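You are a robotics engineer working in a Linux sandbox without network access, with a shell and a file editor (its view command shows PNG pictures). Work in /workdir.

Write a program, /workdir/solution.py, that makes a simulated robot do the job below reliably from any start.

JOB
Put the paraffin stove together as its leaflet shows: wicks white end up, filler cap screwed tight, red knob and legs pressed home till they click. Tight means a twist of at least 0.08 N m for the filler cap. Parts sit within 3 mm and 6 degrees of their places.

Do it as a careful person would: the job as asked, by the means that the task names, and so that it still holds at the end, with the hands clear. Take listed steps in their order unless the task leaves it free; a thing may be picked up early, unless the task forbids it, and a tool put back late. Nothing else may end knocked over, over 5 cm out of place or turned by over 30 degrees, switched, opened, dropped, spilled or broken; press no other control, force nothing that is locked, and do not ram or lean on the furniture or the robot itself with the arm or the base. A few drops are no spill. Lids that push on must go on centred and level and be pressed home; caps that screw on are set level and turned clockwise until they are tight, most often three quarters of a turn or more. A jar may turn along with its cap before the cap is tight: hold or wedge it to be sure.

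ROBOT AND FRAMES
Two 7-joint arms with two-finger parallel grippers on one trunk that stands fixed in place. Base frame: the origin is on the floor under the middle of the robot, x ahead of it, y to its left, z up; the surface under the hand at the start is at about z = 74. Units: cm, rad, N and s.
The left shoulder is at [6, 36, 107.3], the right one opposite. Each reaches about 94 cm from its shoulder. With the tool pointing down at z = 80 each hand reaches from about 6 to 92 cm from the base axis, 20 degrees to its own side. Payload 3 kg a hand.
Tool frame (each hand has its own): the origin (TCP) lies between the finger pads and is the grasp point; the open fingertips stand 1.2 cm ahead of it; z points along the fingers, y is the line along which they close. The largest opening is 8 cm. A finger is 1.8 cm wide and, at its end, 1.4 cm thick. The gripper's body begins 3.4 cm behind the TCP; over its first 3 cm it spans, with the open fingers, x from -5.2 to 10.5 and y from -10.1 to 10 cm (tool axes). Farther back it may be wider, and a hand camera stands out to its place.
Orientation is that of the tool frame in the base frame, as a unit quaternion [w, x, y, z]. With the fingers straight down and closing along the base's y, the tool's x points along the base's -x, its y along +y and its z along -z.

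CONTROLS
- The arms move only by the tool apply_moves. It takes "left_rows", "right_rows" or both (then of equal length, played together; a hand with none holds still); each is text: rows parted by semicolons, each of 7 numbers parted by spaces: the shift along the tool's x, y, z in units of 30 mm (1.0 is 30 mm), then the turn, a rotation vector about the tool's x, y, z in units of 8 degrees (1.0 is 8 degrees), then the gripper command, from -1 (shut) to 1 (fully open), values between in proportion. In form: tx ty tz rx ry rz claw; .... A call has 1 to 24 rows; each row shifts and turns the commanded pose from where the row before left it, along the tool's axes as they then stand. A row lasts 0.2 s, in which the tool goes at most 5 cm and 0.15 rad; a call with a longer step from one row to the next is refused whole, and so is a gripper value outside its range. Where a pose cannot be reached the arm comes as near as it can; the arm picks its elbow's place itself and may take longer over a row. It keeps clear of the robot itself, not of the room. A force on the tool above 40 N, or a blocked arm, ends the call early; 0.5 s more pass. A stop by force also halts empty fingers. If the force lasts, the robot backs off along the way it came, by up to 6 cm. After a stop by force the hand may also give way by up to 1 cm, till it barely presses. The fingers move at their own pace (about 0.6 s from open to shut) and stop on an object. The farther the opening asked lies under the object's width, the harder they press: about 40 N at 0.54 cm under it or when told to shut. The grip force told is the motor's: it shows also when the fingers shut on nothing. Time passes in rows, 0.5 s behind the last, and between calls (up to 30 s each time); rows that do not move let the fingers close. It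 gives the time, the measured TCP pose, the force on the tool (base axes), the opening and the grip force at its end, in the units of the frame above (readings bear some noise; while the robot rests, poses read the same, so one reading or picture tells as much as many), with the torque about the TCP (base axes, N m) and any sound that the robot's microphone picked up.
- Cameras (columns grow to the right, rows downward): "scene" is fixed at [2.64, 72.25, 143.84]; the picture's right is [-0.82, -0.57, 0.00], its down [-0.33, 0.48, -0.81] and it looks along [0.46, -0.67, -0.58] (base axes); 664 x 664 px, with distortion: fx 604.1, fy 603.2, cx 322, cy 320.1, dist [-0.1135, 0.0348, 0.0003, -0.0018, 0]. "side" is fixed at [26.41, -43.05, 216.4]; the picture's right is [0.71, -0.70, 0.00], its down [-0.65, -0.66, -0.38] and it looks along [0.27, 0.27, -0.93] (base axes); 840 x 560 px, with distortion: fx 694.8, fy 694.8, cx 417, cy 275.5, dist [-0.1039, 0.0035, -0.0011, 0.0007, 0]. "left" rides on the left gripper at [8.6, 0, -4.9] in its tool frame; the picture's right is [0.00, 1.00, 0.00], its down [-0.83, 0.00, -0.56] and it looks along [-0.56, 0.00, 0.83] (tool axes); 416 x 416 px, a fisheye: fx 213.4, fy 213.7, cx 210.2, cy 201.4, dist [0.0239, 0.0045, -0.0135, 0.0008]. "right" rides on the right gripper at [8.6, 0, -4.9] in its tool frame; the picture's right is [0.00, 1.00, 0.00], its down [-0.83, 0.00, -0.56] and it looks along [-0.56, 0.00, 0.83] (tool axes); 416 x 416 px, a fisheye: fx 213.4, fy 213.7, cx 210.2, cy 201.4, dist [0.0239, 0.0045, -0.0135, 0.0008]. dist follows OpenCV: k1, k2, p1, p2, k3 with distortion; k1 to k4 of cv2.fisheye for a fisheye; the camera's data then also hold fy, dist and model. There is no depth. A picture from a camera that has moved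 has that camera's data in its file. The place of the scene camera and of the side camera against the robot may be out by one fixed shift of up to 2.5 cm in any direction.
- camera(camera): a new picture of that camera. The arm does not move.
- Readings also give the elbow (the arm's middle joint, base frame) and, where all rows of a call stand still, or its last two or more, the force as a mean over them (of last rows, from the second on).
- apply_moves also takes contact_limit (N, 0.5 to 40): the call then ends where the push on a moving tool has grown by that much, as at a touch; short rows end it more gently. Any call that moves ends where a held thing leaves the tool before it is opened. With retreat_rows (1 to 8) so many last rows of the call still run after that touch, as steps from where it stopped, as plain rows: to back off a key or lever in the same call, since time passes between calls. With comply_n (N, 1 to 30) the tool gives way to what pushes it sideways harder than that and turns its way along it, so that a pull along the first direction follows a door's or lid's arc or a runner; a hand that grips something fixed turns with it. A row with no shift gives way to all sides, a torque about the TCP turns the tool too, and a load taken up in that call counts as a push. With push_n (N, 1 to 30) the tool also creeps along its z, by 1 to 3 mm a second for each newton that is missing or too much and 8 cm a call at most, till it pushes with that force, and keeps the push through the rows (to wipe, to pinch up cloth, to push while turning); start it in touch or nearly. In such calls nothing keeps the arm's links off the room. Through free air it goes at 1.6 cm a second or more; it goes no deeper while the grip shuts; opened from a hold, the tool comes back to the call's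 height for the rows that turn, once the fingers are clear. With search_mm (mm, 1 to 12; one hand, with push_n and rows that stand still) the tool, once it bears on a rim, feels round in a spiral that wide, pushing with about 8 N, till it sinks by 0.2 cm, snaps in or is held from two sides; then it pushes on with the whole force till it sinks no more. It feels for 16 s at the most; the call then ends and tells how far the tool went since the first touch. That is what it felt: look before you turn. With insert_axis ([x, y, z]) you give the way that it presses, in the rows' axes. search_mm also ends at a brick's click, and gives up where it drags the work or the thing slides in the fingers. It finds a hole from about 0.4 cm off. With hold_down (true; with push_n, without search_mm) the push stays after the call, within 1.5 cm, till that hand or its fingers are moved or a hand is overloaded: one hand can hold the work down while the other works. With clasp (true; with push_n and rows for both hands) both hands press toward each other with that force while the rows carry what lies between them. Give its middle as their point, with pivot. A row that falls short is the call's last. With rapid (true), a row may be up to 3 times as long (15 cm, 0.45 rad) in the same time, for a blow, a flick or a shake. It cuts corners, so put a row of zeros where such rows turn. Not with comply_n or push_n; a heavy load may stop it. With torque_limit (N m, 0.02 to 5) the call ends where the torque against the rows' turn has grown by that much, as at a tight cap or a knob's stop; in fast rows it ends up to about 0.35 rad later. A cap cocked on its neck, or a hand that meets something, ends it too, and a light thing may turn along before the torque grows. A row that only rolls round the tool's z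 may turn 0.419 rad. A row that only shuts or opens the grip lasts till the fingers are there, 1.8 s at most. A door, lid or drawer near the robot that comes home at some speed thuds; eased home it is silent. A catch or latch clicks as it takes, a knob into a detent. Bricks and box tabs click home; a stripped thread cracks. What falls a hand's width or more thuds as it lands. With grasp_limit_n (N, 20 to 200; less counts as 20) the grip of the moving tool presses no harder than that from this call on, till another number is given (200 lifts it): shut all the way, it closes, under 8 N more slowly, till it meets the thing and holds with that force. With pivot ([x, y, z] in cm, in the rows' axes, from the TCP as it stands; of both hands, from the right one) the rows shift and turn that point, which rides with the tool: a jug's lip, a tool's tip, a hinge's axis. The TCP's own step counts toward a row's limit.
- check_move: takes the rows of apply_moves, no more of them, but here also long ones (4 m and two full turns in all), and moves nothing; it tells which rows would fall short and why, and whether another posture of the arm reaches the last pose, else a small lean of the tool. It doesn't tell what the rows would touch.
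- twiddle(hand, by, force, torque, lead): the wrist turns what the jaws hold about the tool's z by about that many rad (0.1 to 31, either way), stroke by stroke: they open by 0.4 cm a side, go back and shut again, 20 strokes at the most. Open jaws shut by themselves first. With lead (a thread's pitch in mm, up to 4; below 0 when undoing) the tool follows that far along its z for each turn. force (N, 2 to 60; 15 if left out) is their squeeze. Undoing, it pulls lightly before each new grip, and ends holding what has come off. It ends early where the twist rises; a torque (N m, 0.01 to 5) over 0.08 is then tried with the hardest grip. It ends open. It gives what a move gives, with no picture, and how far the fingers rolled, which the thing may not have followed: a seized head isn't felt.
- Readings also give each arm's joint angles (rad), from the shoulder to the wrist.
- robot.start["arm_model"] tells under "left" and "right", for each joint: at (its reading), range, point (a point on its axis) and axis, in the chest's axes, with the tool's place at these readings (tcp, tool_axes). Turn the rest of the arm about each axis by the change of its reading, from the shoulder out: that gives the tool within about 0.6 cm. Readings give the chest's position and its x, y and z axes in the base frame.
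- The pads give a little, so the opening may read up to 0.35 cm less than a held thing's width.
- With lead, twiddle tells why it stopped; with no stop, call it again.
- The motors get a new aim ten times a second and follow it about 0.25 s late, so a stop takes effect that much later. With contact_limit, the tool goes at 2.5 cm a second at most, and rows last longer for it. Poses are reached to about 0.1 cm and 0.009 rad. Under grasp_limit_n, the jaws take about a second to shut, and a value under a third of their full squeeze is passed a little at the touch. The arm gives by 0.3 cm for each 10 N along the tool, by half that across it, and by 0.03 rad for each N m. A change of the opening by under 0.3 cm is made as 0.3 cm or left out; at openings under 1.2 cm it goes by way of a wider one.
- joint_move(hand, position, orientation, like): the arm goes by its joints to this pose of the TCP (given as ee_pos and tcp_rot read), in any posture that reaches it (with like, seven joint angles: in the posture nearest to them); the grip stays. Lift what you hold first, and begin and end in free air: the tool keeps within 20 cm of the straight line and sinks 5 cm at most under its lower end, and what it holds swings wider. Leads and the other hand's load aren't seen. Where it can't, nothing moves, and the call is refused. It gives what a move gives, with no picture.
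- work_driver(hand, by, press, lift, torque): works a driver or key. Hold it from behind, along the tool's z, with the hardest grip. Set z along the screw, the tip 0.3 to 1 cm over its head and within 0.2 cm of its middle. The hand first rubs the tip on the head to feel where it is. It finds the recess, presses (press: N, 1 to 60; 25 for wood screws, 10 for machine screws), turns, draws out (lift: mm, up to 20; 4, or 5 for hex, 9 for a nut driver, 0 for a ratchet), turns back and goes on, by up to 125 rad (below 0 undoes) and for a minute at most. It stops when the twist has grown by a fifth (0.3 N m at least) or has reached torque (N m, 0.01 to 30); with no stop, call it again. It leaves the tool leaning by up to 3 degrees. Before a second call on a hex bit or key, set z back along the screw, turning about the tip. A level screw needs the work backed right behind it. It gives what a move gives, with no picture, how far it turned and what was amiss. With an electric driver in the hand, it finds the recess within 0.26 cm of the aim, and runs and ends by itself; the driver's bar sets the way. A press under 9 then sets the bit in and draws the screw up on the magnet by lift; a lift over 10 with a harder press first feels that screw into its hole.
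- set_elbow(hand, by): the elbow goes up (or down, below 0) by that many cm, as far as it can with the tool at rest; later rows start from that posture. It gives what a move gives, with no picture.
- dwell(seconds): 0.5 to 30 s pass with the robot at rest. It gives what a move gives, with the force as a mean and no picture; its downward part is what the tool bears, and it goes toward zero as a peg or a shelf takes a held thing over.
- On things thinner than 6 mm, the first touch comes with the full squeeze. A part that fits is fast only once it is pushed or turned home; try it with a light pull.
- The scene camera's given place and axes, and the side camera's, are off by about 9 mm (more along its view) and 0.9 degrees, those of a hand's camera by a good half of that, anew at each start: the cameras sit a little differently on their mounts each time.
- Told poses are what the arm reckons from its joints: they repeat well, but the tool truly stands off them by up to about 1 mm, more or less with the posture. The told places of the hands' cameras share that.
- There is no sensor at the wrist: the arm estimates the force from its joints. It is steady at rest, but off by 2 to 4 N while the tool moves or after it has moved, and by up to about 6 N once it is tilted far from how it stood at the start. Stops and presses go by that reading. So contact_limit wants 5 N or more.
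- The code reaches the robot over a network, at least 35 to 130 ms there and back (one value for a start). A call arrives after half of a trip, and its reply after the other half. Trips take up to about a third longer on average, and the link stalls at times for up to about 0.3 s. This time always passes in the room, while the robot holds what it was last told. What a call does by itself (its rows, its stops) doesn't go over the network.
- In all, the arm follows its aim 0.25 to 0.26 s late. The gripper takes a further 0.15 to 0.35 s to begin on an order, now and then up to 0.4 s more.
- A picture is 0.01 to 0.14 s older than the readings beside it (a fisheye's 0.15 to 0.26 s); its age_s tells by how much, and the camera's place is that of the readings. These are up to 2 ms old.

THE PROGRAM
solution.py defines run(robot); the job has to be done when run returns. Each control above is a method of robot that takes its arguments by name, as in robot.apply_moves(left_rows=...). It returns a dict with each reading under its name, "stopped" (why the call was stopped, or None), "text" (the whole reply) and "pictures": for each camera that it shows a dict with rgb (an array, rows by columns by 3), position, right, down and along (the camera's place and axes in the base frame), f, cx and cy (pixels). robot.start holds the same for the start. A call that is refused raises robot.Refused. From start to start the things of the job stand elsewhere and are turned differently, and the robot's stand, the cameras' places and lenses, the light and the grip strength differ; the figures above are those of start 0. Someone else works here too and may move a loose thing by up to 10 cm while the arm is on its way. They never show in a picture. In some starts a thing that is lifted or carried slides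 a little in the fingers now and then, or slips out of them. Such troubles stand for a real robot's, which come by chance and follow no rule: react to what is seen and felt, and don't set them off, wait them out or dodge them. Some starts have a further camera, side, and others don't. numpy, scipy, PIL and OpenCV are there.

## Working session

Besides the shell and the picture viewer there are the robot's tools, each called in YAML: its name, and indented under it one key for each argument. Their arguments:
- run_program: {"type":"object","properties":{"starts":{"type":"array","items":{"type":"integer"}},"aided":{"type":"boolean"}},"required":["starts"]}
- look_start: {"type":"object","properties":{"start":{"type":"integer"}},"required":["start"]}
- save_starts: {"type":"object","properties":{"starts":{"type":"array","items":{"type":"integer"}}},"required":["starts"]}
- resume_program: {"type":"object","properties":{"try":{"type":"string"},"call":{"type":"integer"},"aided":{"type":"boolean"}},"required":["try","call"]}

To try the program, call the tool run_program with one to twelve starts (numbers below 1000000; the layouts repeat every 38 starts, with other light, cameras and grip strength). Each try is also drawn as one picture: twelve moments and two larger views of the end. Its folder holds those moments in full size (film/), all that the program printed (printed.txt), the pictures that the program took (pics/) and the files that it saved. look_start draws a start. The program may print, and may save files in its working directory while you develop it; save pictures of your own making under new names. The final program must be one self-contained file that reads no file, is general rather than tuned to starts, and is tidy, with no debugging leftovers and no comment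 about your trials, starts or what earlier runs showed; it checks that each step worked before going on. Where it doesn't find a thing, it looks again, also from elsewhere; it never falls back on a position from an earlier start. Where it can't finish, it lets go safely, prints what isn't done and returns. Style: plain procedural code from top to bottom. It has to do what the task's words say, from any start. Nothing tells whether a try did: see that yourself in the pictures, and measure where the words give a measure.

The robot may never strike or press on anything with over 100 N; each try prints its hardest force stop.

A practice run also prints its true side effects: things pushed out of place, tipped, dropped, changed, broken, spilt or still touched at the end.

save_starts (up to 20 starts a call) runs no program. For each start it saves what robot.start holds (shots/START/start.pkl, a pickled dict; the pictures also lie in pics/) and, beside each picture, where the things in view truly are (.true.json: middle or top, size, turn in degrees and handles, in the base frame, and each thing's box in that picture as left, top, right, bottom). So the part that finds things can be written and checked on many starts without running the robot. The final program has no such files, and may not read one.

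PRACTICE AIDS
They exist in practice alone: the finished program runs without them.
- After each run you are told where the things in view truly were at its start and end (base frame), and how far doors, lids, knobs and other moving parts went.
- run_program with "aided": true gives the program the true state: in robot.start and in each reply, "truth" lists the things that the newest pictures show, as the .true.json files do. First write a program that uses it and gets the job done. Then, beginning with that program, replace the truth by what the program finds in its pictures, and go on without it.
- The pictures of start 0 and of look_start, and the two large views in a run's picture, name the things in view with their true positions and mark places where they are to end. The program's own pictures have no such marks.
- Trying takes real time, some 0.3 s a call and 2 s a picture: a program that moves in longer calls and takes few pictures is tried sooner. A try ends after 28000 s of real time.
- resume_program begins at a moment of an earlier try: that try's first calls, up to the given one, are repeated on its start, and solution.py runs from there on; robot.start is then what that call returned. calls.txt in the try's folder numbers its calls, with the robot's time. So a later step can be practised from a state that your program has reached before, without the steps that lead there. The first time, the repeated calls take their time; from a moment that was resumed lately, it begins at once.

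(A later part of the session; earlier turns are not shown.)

```bash
cd /workdir && cat src/j_work.py
```

```text
# ---------------------------------------------------------------- taking a part
# state['held'] is the name of the part in the hand and its pose in the tool's frame, or None.

def is_holding(hand, name):
    width = PARTS[name]['width']
    return state['jaws'][hand] == 0 and -min(0.35, 0.6 * width) < read(hand, 'opening') - width < 0.18


def last_look(hand, name, source, over):
    """Makes sure that the part is still there and corrects its place across the line of sight."""
    middle, solids = middle_of(name, source), room(source)
    poses = [over] + [view_pose(over[0], easy_yaw(hand, middle) + yaw, 0.0, 2.0) for yaw in (0, -0.8, 0.8, -1.6, 1.6, -2.4, 2.4)]
    free = [pose for pose in poses if distances(np.linspace(placed(pose, LENS), middle, 40)[:-3], solids).min() > 0.4]
    if free and free[0] is not over:
        shot = view(hand, free[0])
    else:
        go(hand, over)
        shot = look(hand)
    seen, quality = fit([shot], outline_of(name, has_fallen(name, source)), source, [1.0, 1.0, 0.01, 1e-3, 1e-3, 1e-3],
                        (8, 6, 4, 3, 2, 2), screens_but(name))
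    note('pick', name, seen[0], 'shift', seen[0] - source[0], round(quality, 2))
    if quality < 0.8 * PARTS[name]['sure'] or norm(seen[0] - source[0]) > 0.9:
        raise Trouble('the %s is not where it was' % name)
    across = unit(np.cross(UP, middle - shot['eye']))
    return source[0] + across * ((seen[0] - source[0]) @ across), source[1]


def pick(hand, name, source, pose):
    inside = compose(inverse(pose), source)
    use(hand)
    jaws(hand, open_gap(name))
    seen = last_look(hand, name, source, hover_over(name, source, pose))
    pose = compose(seen, inverse(inside))
    state['tried'].append(pose)
    if norm(tool(hand)[0] - hover_over(name, seen, pose)[0]) > 1.0:
        go(hand, hover_over(name, seen, pose))
    move(hand, hover_over(name, seen, pose))
    for height in (1.0, 0.0):
        lower(hand, raised(pose, height), 0.5, 12)
    jaws(hand, 0.0)
    note('grip', read(hand, 'opening'))
    if not is_holding(hand, name):
        raise Trouble('the fingers did not close on the %s' % name)
    state['loose'][name] = [other for other in state['loose'][name] if other is not source]
    state['held'], state['taken from'] = (name, inside), seen
    move(hand, raised(pose, 3.0), step=0.6)


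def in_hand(shot):
    """A picture with its camera's place, and what can hide the held part, given in the tool's frame."""
    p, R = inverse(shot['tool'])
    screens = [(p + R @ foot, R @ axis, *size) for foot, axis, *size in screens_but(None)]
    return {**shot, 'eye': p + R @ shot['eye'], 'axes': R @ shot['axes'], 'screens': screens}


def past_held(shot):
    """A picture with the held part masked out."""
    clear = shot['clear'].copy()
    if state['held'] and state['held'][0] != 'pan support':
        name, inside = state['held']
        pixels = project(shot, placed(compose(shot['tool'], inside), hull_of(name)))
        cv2.fillConvexPoly(clear, cv2.convexHull(pixels.astype(np.int32)), 0)
    return {**shot, 'clear': cv2.erode(clear, np.ones((5, 5), np.uint8))}


def refit_held(hand, shots):
    """Corrects the held part's pose in the hand: it may have slid along its axis and, if it lay, have sagged."""
    name, inside = state['held']
    if not is_holding(hand, name):
        raise Trouble('the %s has slipped out of the fingers' % name)
    slack = [0.3, 0.05, 0.3, 0.08, 0.08, 0.08] if 'wall' in PARTS[name] else [0.1, 0.02, 0.1, 0.003, 0.03, 0.003]
    guesses = [(inside[0] - slide * inside[1][:, 2], inside[1]) for slide in (0.0, 0.5, -0.5, 1.0)]
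    tips = UP * (name in RACKED and tilt_of(state['taken from']) > 1.0)
    for sag in (-0.24, -0.16, -0.08, 0.08, 0.16, 0.24) if tips.any() else ():
        guesses.append(compose((tips, turn([0.0, sag, 0.0])), (inside[0] - tips, inside[1])))
    shots = [in_hand(shot) for shot in shots]
    fits = [fit(shots, outline_of(name, True), guess, slack, (8, 6, 4, 3, 2, 2), about=(tips, EYE)) for guess in guesses]
    pose, quality = max(fits, key=lambda result: result[1] + 0.12 * (result is fits[0]))
    change = compose(pose, inverse(inside))
    note('held', change[0], turn_of(change[1]), round(quality, 2))
    if quality > 0.7 * PARTS[name]['sure']:
        state['held'] = name, pose


def let_go(hand):
    """Opens the fingers a little and lifts them off."""
    if state['jaws'][hand] == 0:
        jaws(hand, read(hand, 'opening') + 1.0)
    state['held'] = None
    move(hand, raised(tool(hand), 5.0), step=0.8)


def press(hand, force, rows, **options):
    """Pushes straight down with the given force."""
    stopped = play(hand, still(rows), push_n=force, insert_axis=list(-tool(hand)[1][2]), **options)['stopped']
    if stopped and 'search_mm' not in options:
        raise Trouble(stopped)


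def ease(hand, force):
    """Takes back what the arm has given under a push."""
    play(hand, rows_through(hand, [raised(tool(hand), 0.028 * force)], 0.3) + still(1))


def put_down(hand, pose, resting):
    """Sets the held part down off the stove, where it is expected to come to rest."""
    name = state['held'][0]
    go(hand, raised(pose, 3.0))
    if not touch(hand, raised(pose, 1.0), 0.5, 8):
        touch(hand, raised(pose, -0.5), 0.2, 5)
    if name in RACKED and tool(hand)[0][2] > pose[0][2] + 0.7:
        press(hand, 8, 4, search_mm=5)
    note('down', tool(hand)[0] - pose[0])
    let_go(hand)
    state['loose'][name].append(resting)


# ---------------------------------------------------------------- putting a part on the stove

def refit_tank(shots):
    """Corrects the tank's pose as these pictures show it; tells whether they show it near where it was."""
    p, R = state['tank']
    pose, quality = fit([past_held(shot) for shot in shots], tank_outline, (at_height(p, BOARD), spun(bearing(R[:, 0]))),
                        [0.5, 0.5, 0.05, 1e-4, 1e-4, 0.02], (8, 6, 4, 3, 2, 2), screens_but(None)[1:])
    note('tank', pose[0], 'shift', pose[0] - p, round(bearing(pose[1][:, 0]) - bearing(R[:, 0]), 4), round(quality, 2))
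    if quality > 0.4:
        state['tank'] = pose
    return quality > 0.4


def find_tank_again(hand):
    for round_ in range(3):
        middle = tank_middle([past_held(shot) for shot in round_tank(hand, state['tank'][0], 22.0, round_)])[0]
        if fit_tank([past_held(shot) for shot in round_tank(hand, middle, 13.0, round_)]):
            return
    raise Trouble('the tank was not found again')


def round_tank(hand, middle, distance, round_):
    """Pictures of the tank from three sides."""
    yaws = easy_yaw(hand, middle) + 0.2 * round_ + vec(-1.9, 0.0, 1.9)
    return [view(hand, eye_pose(at_height(middle, 101.0) - distance * flat(yaw), yaw, 0.0)) for yaw in yaws]


def overview_pose(hand, item, over):
    """A second place from which the camera sees the seat past the held part."""
    name = item[0]
    yaw, easy = yaw_and_lean(hand, over)[0], easy_yaw(hand, over[0])
    if name == 'leg' and angle(-UP, over[1][:, 2]) > 0.6:
        return raised(over, 8.0)
    if name == 'leg':
        yaws = [easy + wrap(bearing(state['tank'][0] - seat_of(item)) + by - easy) for by in (-0.6, 0.0, 0.6)]
        yaw = max(yaws, key=lambda other: min(abs(other - yaw), 0.8) - 9.0 * (abs(other - easy) > 2.5))
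        return at_height(seat_of(item), over[0][2]), upright(yaw)
    ahead = 7.0 + PARTS[name]['radius'] * ('wall' in PARTS[name])
    return view_pose(at_height(state['tank'][0], over[0][2]), yaw, ahead, 4.0)


def aim(item, R):
    """The tool's pose, turned about as R is, that sets the held part upright on its seat."""
    foot, axes = state['held'][1]
    R = swing(R @ axes[:, 2], UP) @ R
    if item[0] == 'pan support':
        R = spun(wrap(3 * (bearing(home_of(item)[1][:, 0]) - bearing(R @ axes[:, 0]))) / 3) @ R
    return seat_of(item) - R @ foot, R


def line_up(hand, item, put):
    """Brings the held part over its seat, by what the camera shows of both; returns the tool's pose for the seat."""
    hover = PARTS[item[0]]['hover']
    for _ in range(3):
        shots = [view(hand, overview_pose(hand, item, raised(put, hover)))]
        if has_fallen(item[0], state['taken from']):
            refit_held(hand, shots)
            put = aim(item, put[1])
        go(hand, raised(put, hover))
        shots.append(look(hand))
        refit_held(hand, shots)
        if refit_tank(shots):
            put = aim(item, put[1])
            move(hand, raised(put, hover))
            return put
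        find_tank_again(hand)
        put = way_home(hand, item)
    raise Trouble('the tank cannot be made out')


def insert(hand, item, put, aside):
    """Lowers the held part into its guide, feeling round for it if need be; tells whether it has gone in."""
    part = PARTS[item[0]]
    depth = part['entry'] - part['seat']
    put = put[0] + aside * unit(at_height(put[1][:, 0], 0.0)), put[1]
    if not touch(hand, raised(put, depth + 1.2), 0.5, 8) and not touch(hand, raised(put, depth + 0.5), 0.3, 8):
        spy('over', item[0], hand)
        touch(hand, raised(put, -0.4), 0.2, 5)
        note('touch', tool(hand)[0] - put[0])
        for options in ({}, {'search_mm': 4}):
            if tool(hand)[0][2] - put[0][2] > part['caught']:
                press(hand, 9, 4, **options)
                note('search', options, tool(hand)[0] - put[0], brief())
    return tool(hand)[0][2] - put[0][2] <= part['caught']


def click_home(hand, name):
    """Presses until the part clicks; where no click is heard, a light pull tells whether it is fast."""
    for force in (16, 22, 28):
        if 'snap' not in state['heard']:
            press(hand, force, 6)
            note('press', force, tool(hand)[0], state['heard'].split())
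    press(hand, 14, 3)
    ease(hand, 14)
    if 'snap' not in state['heard']:
        pressed = tool(hand)
        if not touch(hand, raised(pressed, 0.6), 0.1, 7):
            raise Trouble('the %s did not click' % name)
        move(hand, pressed, step=0.2)


def collar_rise(shots, foot):
    """How far the upper end of a wick's brass lies above where it would with the wick at this foot; FAR for no wick."""
    heights, profile = np.arange(2.0, 6.0, 0.1), 0.0
    for shot in shots:
        front = foot + 0.4 * unit(at_height(camera(shot)[0] - foot, 0.0))
        profile = profile + sample(tint(shot, 'brass'), project(shot, front + np.outer(heights, UP))) / len(shots)
    fall = profile[:-4] - profile[4:]
    return heights[2 + np.argmax(fall)] - 3.55 if fall.max() > 0.22 else FAR


def check_home(hand, item, height):
    """Looks at a part that has been let go; one that is not in its place counts as loose again."""
    name, part = item[0], PARTS[item[0]]
    yaw, easy = yaw_and_lean(hand, tool(hand))[0], easy_yaw(hand, tool(hand)[0])
    shots = [look(hand)]
    for by in (1.3, 2.4, 0.6):
        shots.append(view(hand, view_pose(seat_of(item) + UP * part['height'], yaw - math.copysign(by, yaw - easy), 1.0, 6.0)))
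        refit_tank(shots)
        home = raised(home_of(item), height - part['seat'])
        rises = [min(collar_rise(shots, home[0]), 1.5)] if name == 'wick' else [0.0, 0.7, 1.4]
        fits = [fit_part(shots, name, raised(home, z), [0.2, 0.2, 0.3, 0.03, 0.03, 0.03]) for z in rises]
        pose, quality = max(fits, key=lambda result: result[1] - 0.1 * norm(result[0][0] - home[0]))
        off = middle_of(name, pose) - middle_of(name, home)
        note('home', off, round(tilt_of(pose), 3), round(quality, 2), round(rises[0], 2))
        spy('end', name, hand)
        if name in CLICKING or name == 'wick' and abs(rises[0]) < 0.3:
            return
        if name != 'wick' and quality > 0.85 * part['sure'] and np.abs(off).max() < 0.4 and tilt_of(pose) < 0.08:
            return
    state['done'].remove(item)
    state['loose'][name] += [pose] * (quality > 0.85 * part['sure'])
    raise Trouble('the %s does not sit in its place' % name)


def put_on(hand, item, put):
    name = item[0]
    state['heard'] = ''
    for aside in (0.0, 0.0, 0.5, -0.5, None):
        if aside is None:
            raise Trouble('the %s does not go into its place' % name)
        put = line_up(hand, item, put)
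        if insert(hand, item, put, aside):
            break
        move(hand, raised(tool(hand), 2.0), step=0.5)
    if name in CLICKING:
        click_home(hand, name)
    let_go(hand)
    state['done'].add(item)
    check_home(hand, item, PARTS[name]['seat'])


def screw(hand, pose):
    """Turns the cap stroke by stroke until it is tight; one that binds at once is cocked and is turned back."""
    for _ in range(32):
        reply = call('twiddle', hand=hand, by=STROKE, force=15, torque=0.13, lead=2)
        state['turned'] += float(reply['fingers rolled'])
        if reply['stopped']:
            note('screw', round(state['turned'], 1), reply['stopped'], tool(hand)[0] - pose[0])
        if 'rose to the torque' in str(reply['stopped']):
            if state['turned'] > 4.0:
                state['jaws'][hand] = float(read(hand, 'opening'))
                return
            call('twiddle', hand=hand, by=-state['turned'] - 0.3, force=30, lead=-2)
            state['turned'] = 0.0
            jaws(hand, open_gap('filler cap'))
        state['jaws'][hand] = float(read(hand, 'opening'))
        move(hand, (at_height(pose[0], tool(hand)[0][2]), pose[1]), contact_limit=15)
    raise Trouble('the filler cap does not get tight')


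def tighten(item, attempt):
    """Screws the cap down that sits on the neck."""
    name, solids = item[0], room()
    ways = [(cost + height + 0.5 * (hand != state['hand']), hand, pose) for hand in SIDE for height in (1.8, 2.0, 2.2, 2.5)
            for cost, pose in ways_to_hold(hand, name, home_of(item), grip_of((0, 0), height, 0.0, 0.0), open_gap(name), solids,
                                           (0.0, STROKE / 2, STROKE))]
    if not ways:
        raise Trouble('the filler cap is out of reach')
    _, hand, pose = min(ways, key=lambda way: way[0])
    note('PLAN', ('tighten', 0), hand, 'lean 0', pose[0] - seat_of(item))
    grip = compose(inverse(state['tank']), pose)
    if not refit_tank(round_tank(hand, state['tank'][0], 13.0, attempt)):
        find_tank_again(hand)
    pose = compose(state['tank'], grip)
    state['tried'].append(pose)
    jaws(hand, open_gap(name))
    go(hand, raised(pose, 3.0))
    lower(hand, pose, 0.5, 12)
    jaws(hand, 0.0)
    if not is_holding(hand, name):
        raise Trouble('the fingers did not close on the filler cap')
    screw(hand, pose)
    let_go(hand)
    check_home(hand, item, PARTS[name]['home'])
    state['tight'] = True


def draw_tank_near():
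    """Slides the tank a little towards the robot, by a leg socket, if its neck is beyond the reach of both hands."""
    neck = on_tank(NECK)
    hand = nearer_hand(neck + vec(0.0, 3.0, 0.0))
    if min(norm((neck - shoulder(each))[:2]) for each in SIDE) < 79.2:
        return
    way = min(4.5, norm((neck - shoulder(hand))[:2]) - 78.0) * unit(at_height(shoulder(hand) - neck, 0.0))
    socket = max((on_tank(place) for place in SOCKETS), key=lambda point: point @ way)
    yaw = bearing(socket - state['tank'][0])
    pose = at_height(socket, BOARD + 6.8), upright(easy_yaw(hand, socket) + wrap(2 * (yaw - easy_yaw(hand, socket))) / 2)
    use(hand)
    jaws(hand, 3.8)
    go(hand, raised(pose, 3.0))
    lower(hand, pose, 0.4, 12)
    jaws(hand, 0.0)
    note('NOTE socket', read(hand, 'opening'))
    move(hand, (pose[0] + way, pose[1]), step=0.3, contact_limit=25)
    let_go(hand)
    state['tank'] = state['tank'][0] + way, state['tank'][1]
    find_tank_again(hand)


# ---------------------------------------------------------------- the job

def bring_home(item, attempt):
    """Takes one part to the stove, by way of a rest on the board where it cannot go there at once."""
    name = item[0]
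    for _ in range(6):
        source = locate(name, attempt)
        direct = not (name in SQUAT and tilt_of(source) > 0.1)
        plan = direct and workable(name, source, plans(name, source, home_of(item), True), PARTS[name]['hover'])
        resting = None
        if not plan or name in SQUAT and plan[0] > 4.0:
            options = [(plan, None)] * bool(plan) + plan_rest(item, source)
            if not options:
                raise Trouble('there is no way to take the %s' % name)
            plan, resting = min(options, key=lambda option: option[0][0] + 1.5 * bool(option[1]))
        tell_plan(item if resting is None else ('rest', resting[0]), source, plan)
        _, hand, _, grip_pose, put = plan
        pick(hand, name, source, grip_pose)
        if resting is None:
            return put_on(hand, item, put)
        put_down(hand, put, resting)
    raise Trouble('the %s cannot be brought to the stove' % name)


def put_back(hand, attempt):
    """Sets the held part down where it came from or, failing that, on a free place as it rested there."""
    name, inside = state['held']
    resting = state['taken from']
    move(hand, raised(tool(hand), 2.5), step=0.5, contact_limit=16)
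    if attempt:
        spot = free_spots(name, resting)[attempt - 1]
        turned = spun(yaw_and_lean(hand, tool(hand))[0] - yaw_and_lean(hand, compose(resting, inverse(inside)))[0])
        resting = lying_pose(name, spot, bearing(turned @ resting[1][:, 2])) if tilt_of(resting) > 1.0 else (spot, turned)
    put_down(hand, compose(resting, inverse(inside)), resting)


def recover():
    """Gets the working hand empty and clear."""
    hand = state['hand']
    for attempt in range(4):
        if state['held'] and is_holding(hand, state['held'][0]):
            try_to(put_back, hand, attempt)
    if state['held']:
        state['loose'][state['held'][0]].append(state['taken from'])
    try_to(let_go, hand)


def try_to(step, *arguments):
    try:
        step(*arguments)
    except Trouble as trouble:
        print('Passing over:', trouble)


def insist(step, *arguments, attempts=6):
    """Tries a step until it works; the step is told how often it has failed."""
    for attempt in range(attempts):
        try:
            return step(*arguments, attempt)
        except Trouble as trouble:
            print('Trying again:', trouble)
            note('TROUBLE', arguments, trouble, brief())
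            recover()
    raise Trouble('too many tries have failed')


def get_to_know(hand, attempt):
    pictures = state['robot'].start['pictures']
    middle = state['tank'][0] if 'tank' in state else tank_middle([make_shot(each, pictures[each]) for each in SIDE])[0]
    calibrate(hand, middle)


def prepare(attempt):
    survey()
    if any(len(state['loose'][name]) < missing(name) for name in PARTS):
        survey()
    draw_tank_near()


def assemble(item, attempt):
    if attempt:
        survey()
    bring_home(item, attempt)
    state['tried'] = []


def run(robot):
    state.update(robot=robot, reading=robot.start, heard='', hand='left', held=None, done=set(), racks=[], tried=[], tight=False, turned=0.0,
                 surveys=0, loose={name: [] for name in PARTS}, jaws={hand: 8.0 for hand in SIDE}, mount={hand: np.zeros(6) for hand in SIDE},
                 balance={hand: np.ones(3, np.float32) for hand in SIDE})
    items = [(name, k) for name in PARTS for k in range(len(PARTS[name]['places']))]
    try:
        if not resume():
            for hand in SIDE:
                insist(get_to_know, hand, attempts=2)
            insist(prepare, attempts=2)
            checkpoint()
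        for item in items:
            if item not in state['done']:
                insist(assemble, item, attempts=ATTEMPTS)
                if item[0] == 'filler cap':
                    insist(tighten, item, attempts=3)
                checkpoint()
    except Trouble as trouble:
        print('Stopped:', trouble)
    try:
        use(OTHER[state['hand']])
    except Trouble as trouble:
        print('While drawing back:', trouble)
    undone = [name for name in PARTS if missing(name)]
    print('Not done: ' + ', '.join(undone) if undone else 'The stove is put together.')
```

```bash
cd /workdir && cat src/i_look.py src/e_parts.py src/dbg.py
```

```text
# ---------------------------------------------------------------- looking round

def eye_pose(eye, yaw, lean):
    R = upright(yaw) @ turn([0.0, lean, 0.0])
    return eye - R @ LENS, R


def sweep(hand, middle, round_):
    """Pictures of one side of the table; every round takes them from other places."""
    shift = 5.0 * flat(2.4 * round_) * (round_ > 0)
    views = [(-16, 16, 0.0), (-12, 42, 0.0), (2, 54, -1.1), (6, 28, 0.0), (-4, 16, 0.9)]
    return [view(hand, eye_pose(vec(middle[0] + x, middle[1] + y * SIDE[hand], 106.0) + shift, yaw * SIDE[hand], 0.3))
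            for x, y, yaw in views]


def fit_tank(shots, mount=False):
    """Finds the tank anew, wherever it stands; tells whether it was seen."""
    middle, _ = tank_middle(shots)
    guess = at_height(middle, BOARD), spun(tank_yaw(shots, middle))
    screens = [(at_height(middle, foot[2]), *rest) for foot, *rest in screens_but(None)[1:]] if state['done'] else []
    pose, quality = fit(shots, tank_outline, guess, [2, 2, 0.02, 1e-3, 1e-3, 0.1], (16, 12, 8, 6, 4, 3, 2, 2, 2),
                        screens, mount=mount)
    note('tank', pose[0], round(bearing(pose[1][:, 0]), 3), round(quality, 2))
    if quality > 0.4:
        state['tank'] = pose
    return quality > 0.4


def calibrate(hand, middle):
    """Looks at the tank from five sides, to learn where it stands and how the camera sits on the hand."""
    side = SIDE[hand]
    views = [(0.0, 6, 13, 0.0), (-1.2 * side, 5, 9, 0.0), (0.0, 0, 9, 0.4), (side, 5, 9, 0.0), (0.0, 3, 7, 0.0)]
    for round_ in range(4):
        state['mount'][hand] = np.zeros(6)
        shots = [view(hand, view_pose(at_height(middle, BOARD + 7.0), yaw + 0.15 * round_, ahead, above, (0.0, lean)))
                 for yaw, ahead, above, lean in views]
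        if (fit_tank(shots, mount=True) and norm((state['tank'][0] - middle)[:2]) < 5.0
                and all(fit([shot], tank_outline, state['tank'], [1e-3] * 6, (2,))[1] > 0.45 for shot in shots)):
            state['balance'][hand] = white_balance(shots, state['tank'][0])
            return
        middle = tank_middle(shots + sweep(hand, middle, round_))[0]
    raise Trouble('the tank was not found')


def take_stock(shots, name, middle, reach, doubt=1.0):
    """Replaces what is known of the parts of one kind round a middle by what the pictures show."""
    others = [pose for pose in state['loose'][name] if (np.abs(middle_of(name, pose) - middle)[:2] > reach).any()]
    found = candidates(shots, name, middle, reach)
    note('stock', name, *['%s t%.2f q%.2f s%.2f;' % (pose[0].round(2).tolist(), tilt_of(pose), q, s) for pose, q, s in found[max(0, missing(name) - 1):missing(name) + 1]])
    seen = [pose for pose, quality, _ in found if quality > doubt * PARTS[name]['sure']
            and all(norm(pose[0] - other[0]) > 2.0 for other in others)][:missing(name)]
    state['loose'][name] = (seen + others)[:missing(name)]
    for pose in seen if name in RACKED else ():
        if tilt_of(pose) < 0.1 and past_edge(pose[0])[0] < -1.0 and all(norm(pose[0] - point) > 1.0 for _, point in state['racks']):
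            state['racks'].append((name, at_height(pose[0], BOARD)))
    return seen


def survey():
    """Looks over the whole table; a part that it does not show is still looked for where it was."""
    shots = sweep('right', state['tank'][0], state['surveys']) + sweep('left', state['tank'][0], state['surveys'])
    state['surveys'] += 1
    if not refit_tank(shots):
        fit_tank(shots)
    if 'board' not in state:
        state['board'] = find_board(shots)
        state['leaflet'] = find_leaflet(shots)
    for name in filter(missing, PARTS):
        before = state['loose'][name]
        seen = take_stock(shots, name, state['board'][0], np.add(BOARD_HALF, 17.0), 0.9 if name in RACKED else 0.55)
        unseen = [pose for pose in before if all(norm(pose[0] - other[0]) > 2.0 for other in seen)]
        state['loose'][name] = (seen + unseen)[:missing(name)]


def end_roughness(shot, name, pose, z):
    """How uneven an end of a lying part looks, and how squarely the camera sees it."""
    radius = PARTS[name]['radius']
    disc = placed(pose, np.vstack([circle(UP * z, share * radius, 16)[0] for share in (0.1, 0.3, 0.5, 0.7)]))
    pixels = project(shot, disc)
    square = unit(camera(shot)[0] - disc.mean(0)) @ pose[1][:, 2] * (1 if z else -1)
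    light = np.log(sample(shot['rgb'], pixels).sum(1) + 20.0)
    return float(light.std()), max(0.0, square - 0.2) * (sample(shot['clear'], pixels).min() > 0.9)


def closed_end_up(hand, name, pose):
    """A lying part's pose with z towards its closed end, which is plain where the open one is not."""
    middle, axis, height = middle_of(name, pose), pose[1][:, 2], PARTS[name]['height']
    vote = 0.0
    for sign in (-1, 1):
        yaw = easy_yaw(hand, middle) + np.clip(wrap(bearing(-sign * axis) - easy_yaw(hand, middle)), -2.4, 2.4)
        shot = view(hand, view_pose(middle + sign * axis * height / 2, yaw, 0.0, 4.0))
        for z in (0.0, height):
            roughness, weight = end_roughness(shot, name, pose, z)
            note('end', sign, z, round(roughness, 3), round(weight, 2))
            vote += weight * math.log(roughness / 0.08 + 0.1) * (-1 if z else 1)
    return pose if vote > 0 else flipped(name, pose)


def look_closely(name, pose):
    """Looks at a part from three sides; returns its pose if it is there."""
    middle = middle_of(name, pose)
    hand = nearer_hand(middle)
    top = at_height(middle, placed(pose, hull_of(name))[:, 2].max())
    shots = [view(hand, view_pose(top, easy_yaw(hand, middle) + yaw, 1.0, 6.0 + 0.6 * PARTS[name]['radius']))
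             for yaw in (-1.7, 0.0, 1.7)]
    seen = take_stock(shots, name, middle, (12.0, 12.0))
    near = [k for k, other in enumerate(seen) if norm((middle_of(name, other) - middle)[:2]) < 2.5]
    if not near:
        return None
    pose = seen[near[0]]
    pose = flipped(name, pose) if tilt_of(pose) > 2.4 and name in SQUAT else pose
    if tilt_of(pose) > 1.0 and name not in RACKED:
        p, R = closed_end_up(hand, name, pose)
        fits = [fit_part(shots, name, (p + slide * R[:, 2], R), LEVEL) for slide in (0.0, -0.6, 0.6)]
        pose = max(fits, key=lambda result: result[1])[0]
    elif name in SQUAT and min(end_roughness(shot, name, pose, PARTS[name]['height'])[0] for shot in shots) > 0.12:
        note('NOTE upside down', [end_roughness(shot, name, pose, PARTS[name]['height'])[0] for shot in shots])
        pose = flipped(name, pose)
    state['loose'][name][near[0]] = pose
    return pose


def locate(name, attempt):
    """The pose of the part to take next: one that leans comes first, one that lies last."""
    for _ in range(6):
        known = sorted(state['loose'][name], key=lambda pose: (
            2 * (tilt_of(pose) > 1.0) - has_fallen(name, pose), round(norm(pose[0] - state['tank'][0]))))
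        if not known:
            survey()
            continue
        pose = known[attempt // 3 % len(known)]
        if name not in RACKED or attempt or has_fallen(name, pose):
            pose = look_closely(name, pose)
        if pose:
            return pose
    raise Trouble('no %s was found' % name)


# ---------------------------------------------------------------- the parts
# A part's own frame has its origin in the middle of its lower end and z along its axis.

def pan_outline(eye):
    curves = [cylinder(eye, 10.64, 0.0, 1.7, 90)]
    for z in (0.0, 1.7):
        points, tangents, normals = rim = circle(UP * z, 10.22, 90)
        curves.append(only((points, tangents, -normals), facing(eye, rim) == (z > 0)))
    for k in range(3):
        boss = 9.2 * flat(k * THIRD)
        points, tangents, normals = cylinder(eye - boss, 1.1, 0.0, 1.17, 20, sides=2)
        curves.append(only((points + boss, tangents, normals), np.linalg.norm((points + boss)[:, :2], axis=1) < 9.3))
        curves.append(circle(boss + UP * 1.17, 0.42, 8))
        along = flat((k + 0.5) * THIRD)
        for normal in (np.cross(UP, along), np.cross(along, UP)):
            z = 0.86 if eye @ normal > 0.19 else 2.7
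            curves.append(stroke(3.8 * along + 0.19 * normal + UP * z, 8.5 * along + 0.19 * normal + UP * z, normal, 10))
    return [('light', -1, *joined(curves))]


def leg_outline(eye, bare):
    shaft = cylinder(eye, 0.58, 0.15 if bare else 2.5, 11.0, 24, (bare, False), 16)
    step = only(cylinder(eye, 0.5, 11.0, 11.12, 24, (False, True), 1), slice(0, 12))
    step = only(step, np.abs(step[0] @ unit(np.cross(UP, eye))) > 0.42)
    return joined([shaft, step, cylinder(eye, 0.35, 11.5, 12.2, 0, sides=2), cylinder(eye, 0.18, 12.5, 12.6, 12, (False, True), 1)])


def wick_outline(eye, bare):
    collar = circle(UP * 3.7, 0.45, 24)
    collar = only((*collar[:2], np.tile(UP, (24, 1))), facing(eye, collar))
    if bare:
        sides = 'any', 1, *joined([cylinder(eye, 0.4, 0.1, 1.0, 24, (True, False), 1), cylinder(eye, 0.49, 0.8, 3.5, 0)])
    else:
        sides = 'brass', 1, *cylinder(eye, 0.49, 1.6, 3.5, 12, (False, False), 6)
    return [sides, ('brass', 1, *collar), ('brass', -1, *cylinder(eye, 0.38, 3.9, 4.7, 16, (False, True), 2))]


def outline_of(name, bare=False):
    """A part's outline; bare adds the lower end, which a rack or a guide would hide."""
    def outline(eye):
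        if name == 'filler cap':
            shape = cylinder(eye, 1.44, 0.08, 1.72, 36, sides=3)
            return [('brass', 1, *shape), ('any', 1, *shape)]
        if name == 'red knob':
            return [('red', 1, *cylinder(eye, 1.3, 0.0, 1.85, 36, sides=3))]
        if name == 'wick':
            return wick_outline(eye, bare)
        if name == 'leg':
            return [('any' if bare else 'light', -1, *leg_outline(eye, bare))]
        if name == 'inner sleeve':
            shape = cylinder(eye, 2.8, 0.0, 8.14, 40, (True, False), 12)
            lid = circle(UP * 8.14, 2.8, 40)
            return [('any', 1, *shape), ('brass', -1, *only(lid, (eye[2] > 10.0) | facing(eye, lid)))]
        if name == 'outer sleeve':
            return [('blue', 'line', *circle(UP * 8.19, 5.145, 70)), ('any', 1, *cylinder(eye, 5.22, 0.0, 8.0, 50, (True, False)))]
        if name == 'heat shield':
            return [('blue', 'line', *circle(UP * 9.5, 7.32, 80)), ('green', 1, *cylinder(eye, 7.35, 0.0, 9.0, 60, (True, False)))]
        return pan_outline(eye)
    return outline


def spot(name, z, inner, around):
    return [(name, z, 1.0, (0.0, inner)), (name, z, -1.0, (around, around + 0.7))]


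def hoop(name, z, radius, width):
    return [(name, z, 1.0, (radius - width, radius + width)), (name, z, -0.5, (radius + 1.2, radius + 2.0)),
            (name, z, -0.5, (radius - 2.0, radius - 1.2))]


def bar(name, z, length, width):
    return [(name, z, 1.0, (-length, length, -width, width)), (name, z, -0.5, (-length, length, width + 1.0, width + 1.7)),
            (name, z, -0.5, (-length, length, -width - 1.7, -width - 1.0)),
            (name, z, -0.25, (length + 1.0, length + 1.7, -width, width)),
            (name, z, -0.25, (-length - 1.7, -length - 1.0, -width, width))]


# In the order of the leaflet. radius, height, wall: its size; places: where it belongs on the tank;
# seat, entry: the height of its lower end above the tank's foot when it is home and when it meets its guide;
# width: the opening when it is held; grips: the heights to hold it at; beside: where, if not on its axis;
# standing, lying: the marks by which it is found; sure: the share of its edges that have to be seen.
PARTS = {
    'filler cap': dict(radius=1.5, height=1.8, places=[NECK], seat=5.6, home=5.25, entry=6.4, caught=0.3, hover=4.0, width=2.85, grips=(1.45, 1.75),
                       standing=spot('brass', 0.5, 1.0, 2.4), sure=0.4),
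    'red knob': dict(radius=1.35, height=1.85, places=[SPINDLE], seat=5.5, entry=6.8, caught=1.15, hover=4.5, width=2.7, grips=(1.45, 1.75),
                     standing=spot('red', 0.5, 1.0, 2.4), sure=0.4),
    'wick': dict(radius=0.5, height=4.7, places=TUBES, seat=6.35, entry=7.8, caught=1.25, hover=7.0, width=0.86, grips=(3.2, 3.6, 4.1),
                 standing=spot('pale', 4.4, 0.31, 0.9) + spot('brass', 2.5, 0.31, 1.5),
                 rod=('brass', 3.7), rack=(2.2, 2.2), level_grips=(2.6, 3.2), sure=0.4),
    'inner sleeve': dict(radius=2.85, height=8.6, places=[MIDDLE], seat=6.4, entry=7.8, caught=0.4, hover=7.0, width=5.63, grips=(7.2, 6.2),
                         standing=spot('pale', 8.2, 2.4, 3.6), lying=bar('pale', 2.2, 3.9, 2.2), sure=0.4),
    'outer sleeve': dict(radius=5.25, height=8.2, wall=0.25, places=[MIDDLE], seat=6.35, entry=7.2, caught=0.8, hover=11.0, width=0.3,
                         grips=(7.2,), beside=[(0, 5.12), (0, -5.12)], standing=hoop('rim', 7.9, 5.15, 0.3), sure=0.3),
    'heat shield': dict(radius=7.42, height=9.5, wall=0.25, places=[MIDDLE], seat=6.35, entry=7.2, caught=0.8, hover=11.0, width=0.3,
                        grips=(8.5,), beside=[(0, 7.28), (0, -7.28)],
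                        standing=hoop('pale', 9.2, 7.3, 0.3) + [('green', 4.5, 0.5, (7.0, 7.6))], sure=0.3),
    'leg': dict(radius=0.6, height=12.6, places=SOCKETS, seat=5.2, entry=7.2, caught=1.5, hover=5.0, width=1.14, grips=(10.3, 11.0),
                standing=[mark for z in (3.5, 7.0, 10.5) for mark in spot('dark', z, 0.31, 1.5)],
                rod=('dark', 12.0), rack=(1.7, 3.0), level_grips=(6.3, 7.5, 9.0), sure=0.4),
    'pan support': dict(radius=10.65, height=2.75, wall=0.45, places=[MIDDLE], seat=16.35, entry=17.8, caught=0.5, hover=4.5, width=0.38,
                        grips=(2.0,), beside=[(4.3, 0), (-4.3, 0), (5.8, 0), (-5.8, 0)],
                        standing=hoop('dark', 0.8, 10.45, 0.3), sure=0.35),
}
SQUAT = ('filler cap', 'red knob')
RACKED = ('wick', 'leg')
CLICKING = ('red knob', 'leg')


def seat_of(item):
    name, k = item
    return at_height(on_tank(PARTS[name]['places'][k]), state['tank'][0][2] + PARTS[name]['seat'])


def home_of(item):
    """A part's pose on the stove; the bosses of the pan support lie over the sockets."""
    return seat_of(item), state['tank'][1] @ spun(math.radians(SOCKETS[0][1]))


def middle_of(name, pose):
    return pose[0] + pose[1][:, 2] * PARTS[name]['height'] / 2


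def tilt_of(pose):
    return angle(UP, pose[1][:, 2])


def flipped(name, pose):
    return pose[0] + pose[1][:, 2] * PARTS[name]['height'], pointing(-pose[1][:, 2])


def has_fallen(name, pose):
    return name in RACKED and tilt_of(pose) > 0.1




import pickle, time
np.set_printoptions(precision=2, suppress=True, linewidth=200)
DBG = dict(n=0, calls=0, log=open('log.txt', 'w'))
def note(*a):
    print('%4.0f' % state['reading'].get('time_s', 0), 'p%d' % DBG['n'], *a, file=DBG['log'], flush=True)
def look(hand):
    r = state['robot'].camera(camera=hand); s = make_shot(hand, r['pictures'][hand])
    DBG['n'] += 1
    d = {k: v for k, v in s.items() if k not in ('layers', 'clear', 'rgb')}
    d['raw'] = np.array(r['pictures'][hand]['rgb']).astype(np.uint8); d['truth'] = r.get('truth'); d['state'] = snapshot()
    pickle.dump(d, open('p%03d.pkl' % DBG['n'], 'wb'))
    return s
def snapshot():
    return pickle.loads(pickle.dumps({k: v for k, v in state.items() if k not in ('robot', 'reading')}))
def checkpoint():
    pickle.dump(snapshot(), open('cp_%02d.pkl' % len(state['done']), 'wb')); note('checkpoint', len(state['done']))
def brief():
    skip = ('time_s', 'left_', 'right_', 'chest', 'left joints', 'right joints', 'stopped in', 'truth')
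    return ' | '.join(l for l in state['reading']['text'].split('\n') if not l.startswith(skip))[:300]
def tell_plan(item, source, plan):
    c, hand, grip, pk, pt = plan
    note('PLAN', item, hand, 'cost %.2f' % c, 'src', source[0], 'tilt %.2f' % tilt_of(source), 'grip', grip[0], 'lean %.2f' % angle(-UP, grip[1][:, 2]),
         'yaws %.2f %.2f' % (yaw_and_lean(hand, pk)[0], yaw_and_lean(hand, pt)[0]), 'stretch %.1f %.1f' % (stretch(hand, pk), stretch(hand, pt)))
TN = {'filler cap': 'filler cap', 'wick': 'wick', 'leg': 'stove leg', 'inner sleeve': 'inner flame sleeve', 'outer sleeve': 'outer flame sleeve', 'heat shield': 'heat shield', 'pan support': 'pan support', 'red knob': 'knob'}
def spy(label, name, hand):
    if 'truth' not in state['robot'].start: return
    T = state['robot'].camera(camera=hand).get('truth') or []
    p = tool(hand)[0]
    c = sorted((t for t in T if TN[name] in t['name']), key=lambda t: norm(np.array(t['centre']) - p))[:1]
    note('  spy', label, [(t['centre'], t['tilt']) for t in c], 'thought', middle_of(name, compose(tool(hand), state['held'][1])) if state['held'] else '', [(t['centre'], t['yaw']) for t in T if 'tank' in t['name']])
ATTEMPTS = 5
def resume():
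    import os
    if not os.path.exists('/workdir/resume.txt') or state['robot'].start['time_s'] < 1: return False
    d, n = open('/workdir/resume.txt').read().split()
    state.update(pickle.load(open('/workdir/runs/%s/cp_%02d.pkl' % (d, int(n)), 'rb'))); call('dwell', seconds=0.5); note('checkpoint', 0); return True
_call = call
DBG['j'] = open('joints.txt', 'w')
def call(name, **arguments):
    r = _call(name, **arguments)
    for h in SIDE:
        if h + '_rows' in arguments or arguments.get('hand') == h:
            print('%.0f' % r['time_s'], h, name, *['%.3f' % v for v in [*r[h + '_joint angles'], *r[h + '_ee_pos'], *r[h + '_tcp_rot'], *r[h + '_elbow']]], 'short' if 'out of reach' in r['text'] else '', file=DBG['j'], flush=True)
    return r
```

```bash
cd /workdir && sed -n '/red kn/,$p' runs/035_start13/log.txt | cut -c1-330 | head -80; ls runs/035_start13 | head -20
```

```text
  91 p20 stock red knob [32.69, 41.71, 75.2] t0.00 q0.73 s0.85;
  91 p20 stock wick [40.83, -7.14, 75.2] t0.00 q0.76 s0.81; [72.85, -11.16, 74.0] t0.00 q0.26 s0.47;
  91 p20 stock inner sleeve [40.51, -25.09, 75.19] t0.00 q0.67 s1.00; [71.92, -11.64, 76.82] t1.57 q0.25 s0.26;
  91 p20 stock outer sleeve [50.28, -11.45, 75.21] t0.00 q0.86 s0.41;
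  91 p20 stock heat shield [61.67, -31.92, 74.85] t0.11 q0.71 s0.63;
  91 p20 stock leg [36.6, 43.92, 75.2] t0.00 q0.89 s1.46; [56.55, 36.86, 75.2] t0.00 q0.20 s0.94;
  91 p20 stock pan support [60.02, 46.21, 75.11] t0.10 q0.79 s0.32;
  91 p20 checkpoint 0
 128 p23 stock filler cap [35.61, 27.0, 75.2] t0.00 q0.74 s0.74;
 134 p23 PLAN ('filler cap', 0) right cost 1.78 src [35.61 27.   75.2 ] tilt 0.00 grip [0.   0.   1.45] lean 0.00 yaws 1.51 1.22 stretch 61.6 41.8
 147 p24 pick filler cap [35.61 27.01 75.19] shift [-0.    0.01 -0.  ] 0.75
 154 p24 grip 2.87
 164 p26 held [-0.01  0.    0.04] [-0.   -0.02 -0.  ] 0.95
 164 p26 tank [44.9  10.41 75.18] shift [-0.03  0.05 -0.01] 0.0009 0.7
 169 p26   spy over [([38.3, 2.6, 83.1], 1)] thought [38.34  2.62 83.03] [([44.9, 10.4, 79.1], -90.0)]
 171 p26 touch [ 0.01 -0.02  0.03]
 181 p28 tank [44.89 10.3  75.17] shift [-0.01 -0.11 -0.01] 0.0076 0.57
 181 p28 home [-0.05  0.15 -0.08] 0.013 0.77 0.0
 181 p28   spy end [([38.3, 2.6, 81.7], 0)] thought  [([44.9, 10.4, 79.1], -90.0)]
 181 p28 PLAN ('tighten', 0) right lean 0 [-0.   0.   1.8]
 196 p31 tank [44.92 10.37 75.12] shift [ 0.03  0.07 -0.05] -0.0068 0.69
 326 p31 screw 12.3 the twist at the wrist rose to the torque asked for [-0.01  0.02 -0.31]
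 333 p33 tank [44.9  10.32 75.16] shift [-0.02 -0.05  0.04] 0.0037 0.55
 333 p33 home [-0.03  0.11 -0.11] 0.008 0.85 0.0
 333 p33   spy end [([38.3, 2.6, 81.4], 0)] thought  [([44.9, 10.4, 79.1], -90.0)]
 333 p33 checkpoint 1
 357 p35 untwist [ 0.46 -1.04 -0.65  2.3  -0.56  1.75 -0.01] [ 32.01  56.02 122.01] None
 360 p36 stock red knob [32.71, 41.67, 75.2] t0.00 q0.79 s0.97;
 364 p36 PLAN ('red knob', 0) right cost 6.10 src [32.71 41.67 75.2 ] tilt 0.00 grip [-0.12  0.    1.97] lean 0.50 yaws 0.34 -0.52 stretch 69.2 55.3
 383 p37 pick red knob [32.58 41.74 75.2 ] shift [-0.13  0.07  0.  ] 0.62
 388 p37 NOTE stop [-0.03  0.14  0.95] [ 2.8  0.8 -2. ] stopped in row 4 (ri 69.3
 392 p37 TROUBLE (('red knob', 0),) the right hand did not get to its place 
 420 p42 untwist [-0.59 -0.73 -0.04  2.35 -0.03  1.52 -0.62] [ 32.01 -55.95 121.99] None
 440 p47 tank [44.9  10.37 75.21] shift [0.   0.04 0.05] -0.0058 0.86
 440 p47 stock red knob [32.68, 41.69, 75.2] t0.00 q0.74 s0.88;
 440 p47 stock wick [40.74, -19.11, 75.2] t0.00 q0.61 s0.94; [75.14, -34.57, 74.0] t0.00 q0.16 s0.54;
 440 p47 stock inner sleeve [40.52, -25.07, 75.19] t0.00 q0.73 s0.99; [67.29, -15.59, 74.62] t0.22 q0.09 s0.51;
 440 p47 stock outer sleeve [50.27, -11.42, 75.2] t0.00 q0.88 s0.41;
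 440 p47 stock heat shield [61.65, -31.89, 74.89] t0.11 q0.68 s0.66;
 440 p47 stock leg [36.58, 43.92, 75.2] t0.00 q0.84 s1.36; [56.0, 37.79, 75.2] t0.00 q0.19 s1.21;
 440 p47 stock pan support [59.99, 46.2, 75.14] t0.10 q0.79 s0.31;
 456 p47 TROUBLE (('red knob', 0),) the left hand did not get to its place left hand out of reach, approached as far as the arm can: row 1 (row 1: the arm would meet the robot's body; short by 0.5 cm and 0.122 rad)
 502 p57 tank [44.92 10.34 75.2 ] shift [ 0.02 -0.03 -0.  ] 0.0019 0.84
 502 p57 stock red knob [32.67, 41.7, 75.2] t0.00 q0.76 s0.93;
 502 p57 stock wick [40.77, -19.13, 75.2] t0.00 q0.54 s0.66; [72.86, -40.24, 74.0] t0.00 q0.26 s0.44;
 502 p57 stock inner sleeve [40.53, -25.07, 75.19] t0.00 q0.68 s1.00; [68.12, -41.47, 76.82] t1.57 q0.20 s0.31;
 502 p57 stock outer sleeve [50.29, -11.44, 75.21] t0.00 q0.83 s0.46;
 502 p57 stock heat shield [61.68, -31.86, 74.88] t0.11 q0.66 s0.65;
 502 p57 stock leg [36.6, 49.42, 75.2] t0.00 q0.86 s1.57; [55.8, 36.24, 75.2] t0.00 q0.20 s1.00;
 502 p57 stock pan support [60.01, 46.21, 75.13] t0.10 q0.78 s0.31;
 525 p60 stock red knob [32.68, 41.7, 75.2] t0.00 q0.83 s0.92;
 530 p60 PLAN ('red knob', 0) right cost 7.76 src [32.68 41.7  75.2 ] tilt 0.00 grip [-0.12  0.    1.97] lean 0.50 yaws 0.39 -0.53 stretch 68.9 55.3
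 548 p61 pick red knob [32.59 41.73 75.2 ] shift [-0.09  0.02  0.  ] 0.6
 553 p61 NOTE stop [-0.13  0.08  0.96] [1.1 2.2 0.2] stopped in row 4 (ri 69.0
 558 p61 TROUBLE (('red knob', 0),) the right hand did not get to its place 
 606 p71 tank [44.92 10.36 75.2 ] shift [ 0.    0.03 -0.  ] -0.0005 0.84
 606 p71 stock red knob [32.64, 41.7, 75.2] t0.00 q0.66 s0.70;
 606 p71 stock wick [40.75, -19.09, 75.2] t0.00 q0.67 s1.02; [71.29, -20.21, 74.0] t0.00 q0.08 s0.51;
 606 p71 stock inner sleeve [40.54, -25.05, 75.19] t0.00 q0.75 s0.99; [71.66, -5.78, 74.0] t0.00 q0.13 s0.52;
 606 p71 stock outer sleeve [50.29, -11.43, 75.2] t0.00 q0.88 s0.40;
 606 p71 stock heat shield [61.65, -31.9, 74.9] t0.11 q0.71 s0.62;
 606 p71 stock leg [36.6, 49.39, 75.2] t0.00 q0.83 s1.56; [78.45, -2.71, 74.0] t0.00 q0.17 s0.91;
 606 p71 stock pan support [60.01, 46.2, 75.1] t0.10 q0.78 s0.33;
 631 p74 stock red knob [32.7, 41.71, 75.2] t0.00 q0.83 s0.92;
 635 p74 PLAN ('red knob', 0) right cost 9.48 src [32.7  41.71 75.2 ] tilt 0.00 grip [-0.12  0.    1.97] lean 0.50 yaws 0.43 -0.53 stretch 68.7 55.4
 655 p75 pick red knob [32.64 41.72 75.2 ] shift [-0.06  0.01  0.  ] 0.64
 660 p75 NOTE stop [-0.05  0.06  1.11] [ 2.3  1.9 -0.3] stopped in row 3 (ri 68.7
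 665 p75 TROUBLE (('red knob', 0),) the right hand did not get to its place 
 710 p85 tank [44.92 10.35 75.2 ] shift [ 0.   -0.01  0.  ] -0.0004 0.84
 710 p85 stock red knob [32.68, 41.71, 75.2] t0.00 q0.76 s0.90;
 710 p85 stock wick [40.74, -19.1, 75.2] t0.00 q0.67 s1.02; [66.54, 39.29, 74.0] t0.00 q0.21 s0.68;
 710 p85 stock inner sleeve [40.51, -25.08, 75.2] t0.00 q0.71 s0.98; [74.59, -10.84, 76.82] t1.57 q0.21 s0.29;
 710 p85 stock outer sleeve [50.29, -11.43, 75.21] t0.00 q0.88 s0.44;
 710 p85 stock heat shield [61.65, -31.73, 74.95] t0.11 q0.67 s0.62;
 710 p85 stock leg [36.57, 38.43, 75.2] t0.00 q0.86 s1.63; [56.19, 36.53, 75.2] t0.00 q0.24 s0.90;
 710 p85 stock pan support [60.0, 46.22, 75.13] t0.11 q0.78 s0.27;
 725 p85 TROUBLE (('red knob', 0),) the left hand did not get to its place left hand out of reach, approached as far as the arm can: row 1 (row 1: the arm would meet the robot's body; short by 0.6 cm and 0.122 rad)
calls.txt
cp_00.pkl
cp_01.pkl
film
film.png
joints.txt
log.txt
p001.pkl
p002.pkl
p003.pkl
p004.pkl
p005.pkl
p006.pkl
p007.pkl
p008.pkl
p009.pkl
p010.pkl
p011.pkl
p012.pkl
p013.pkl
```

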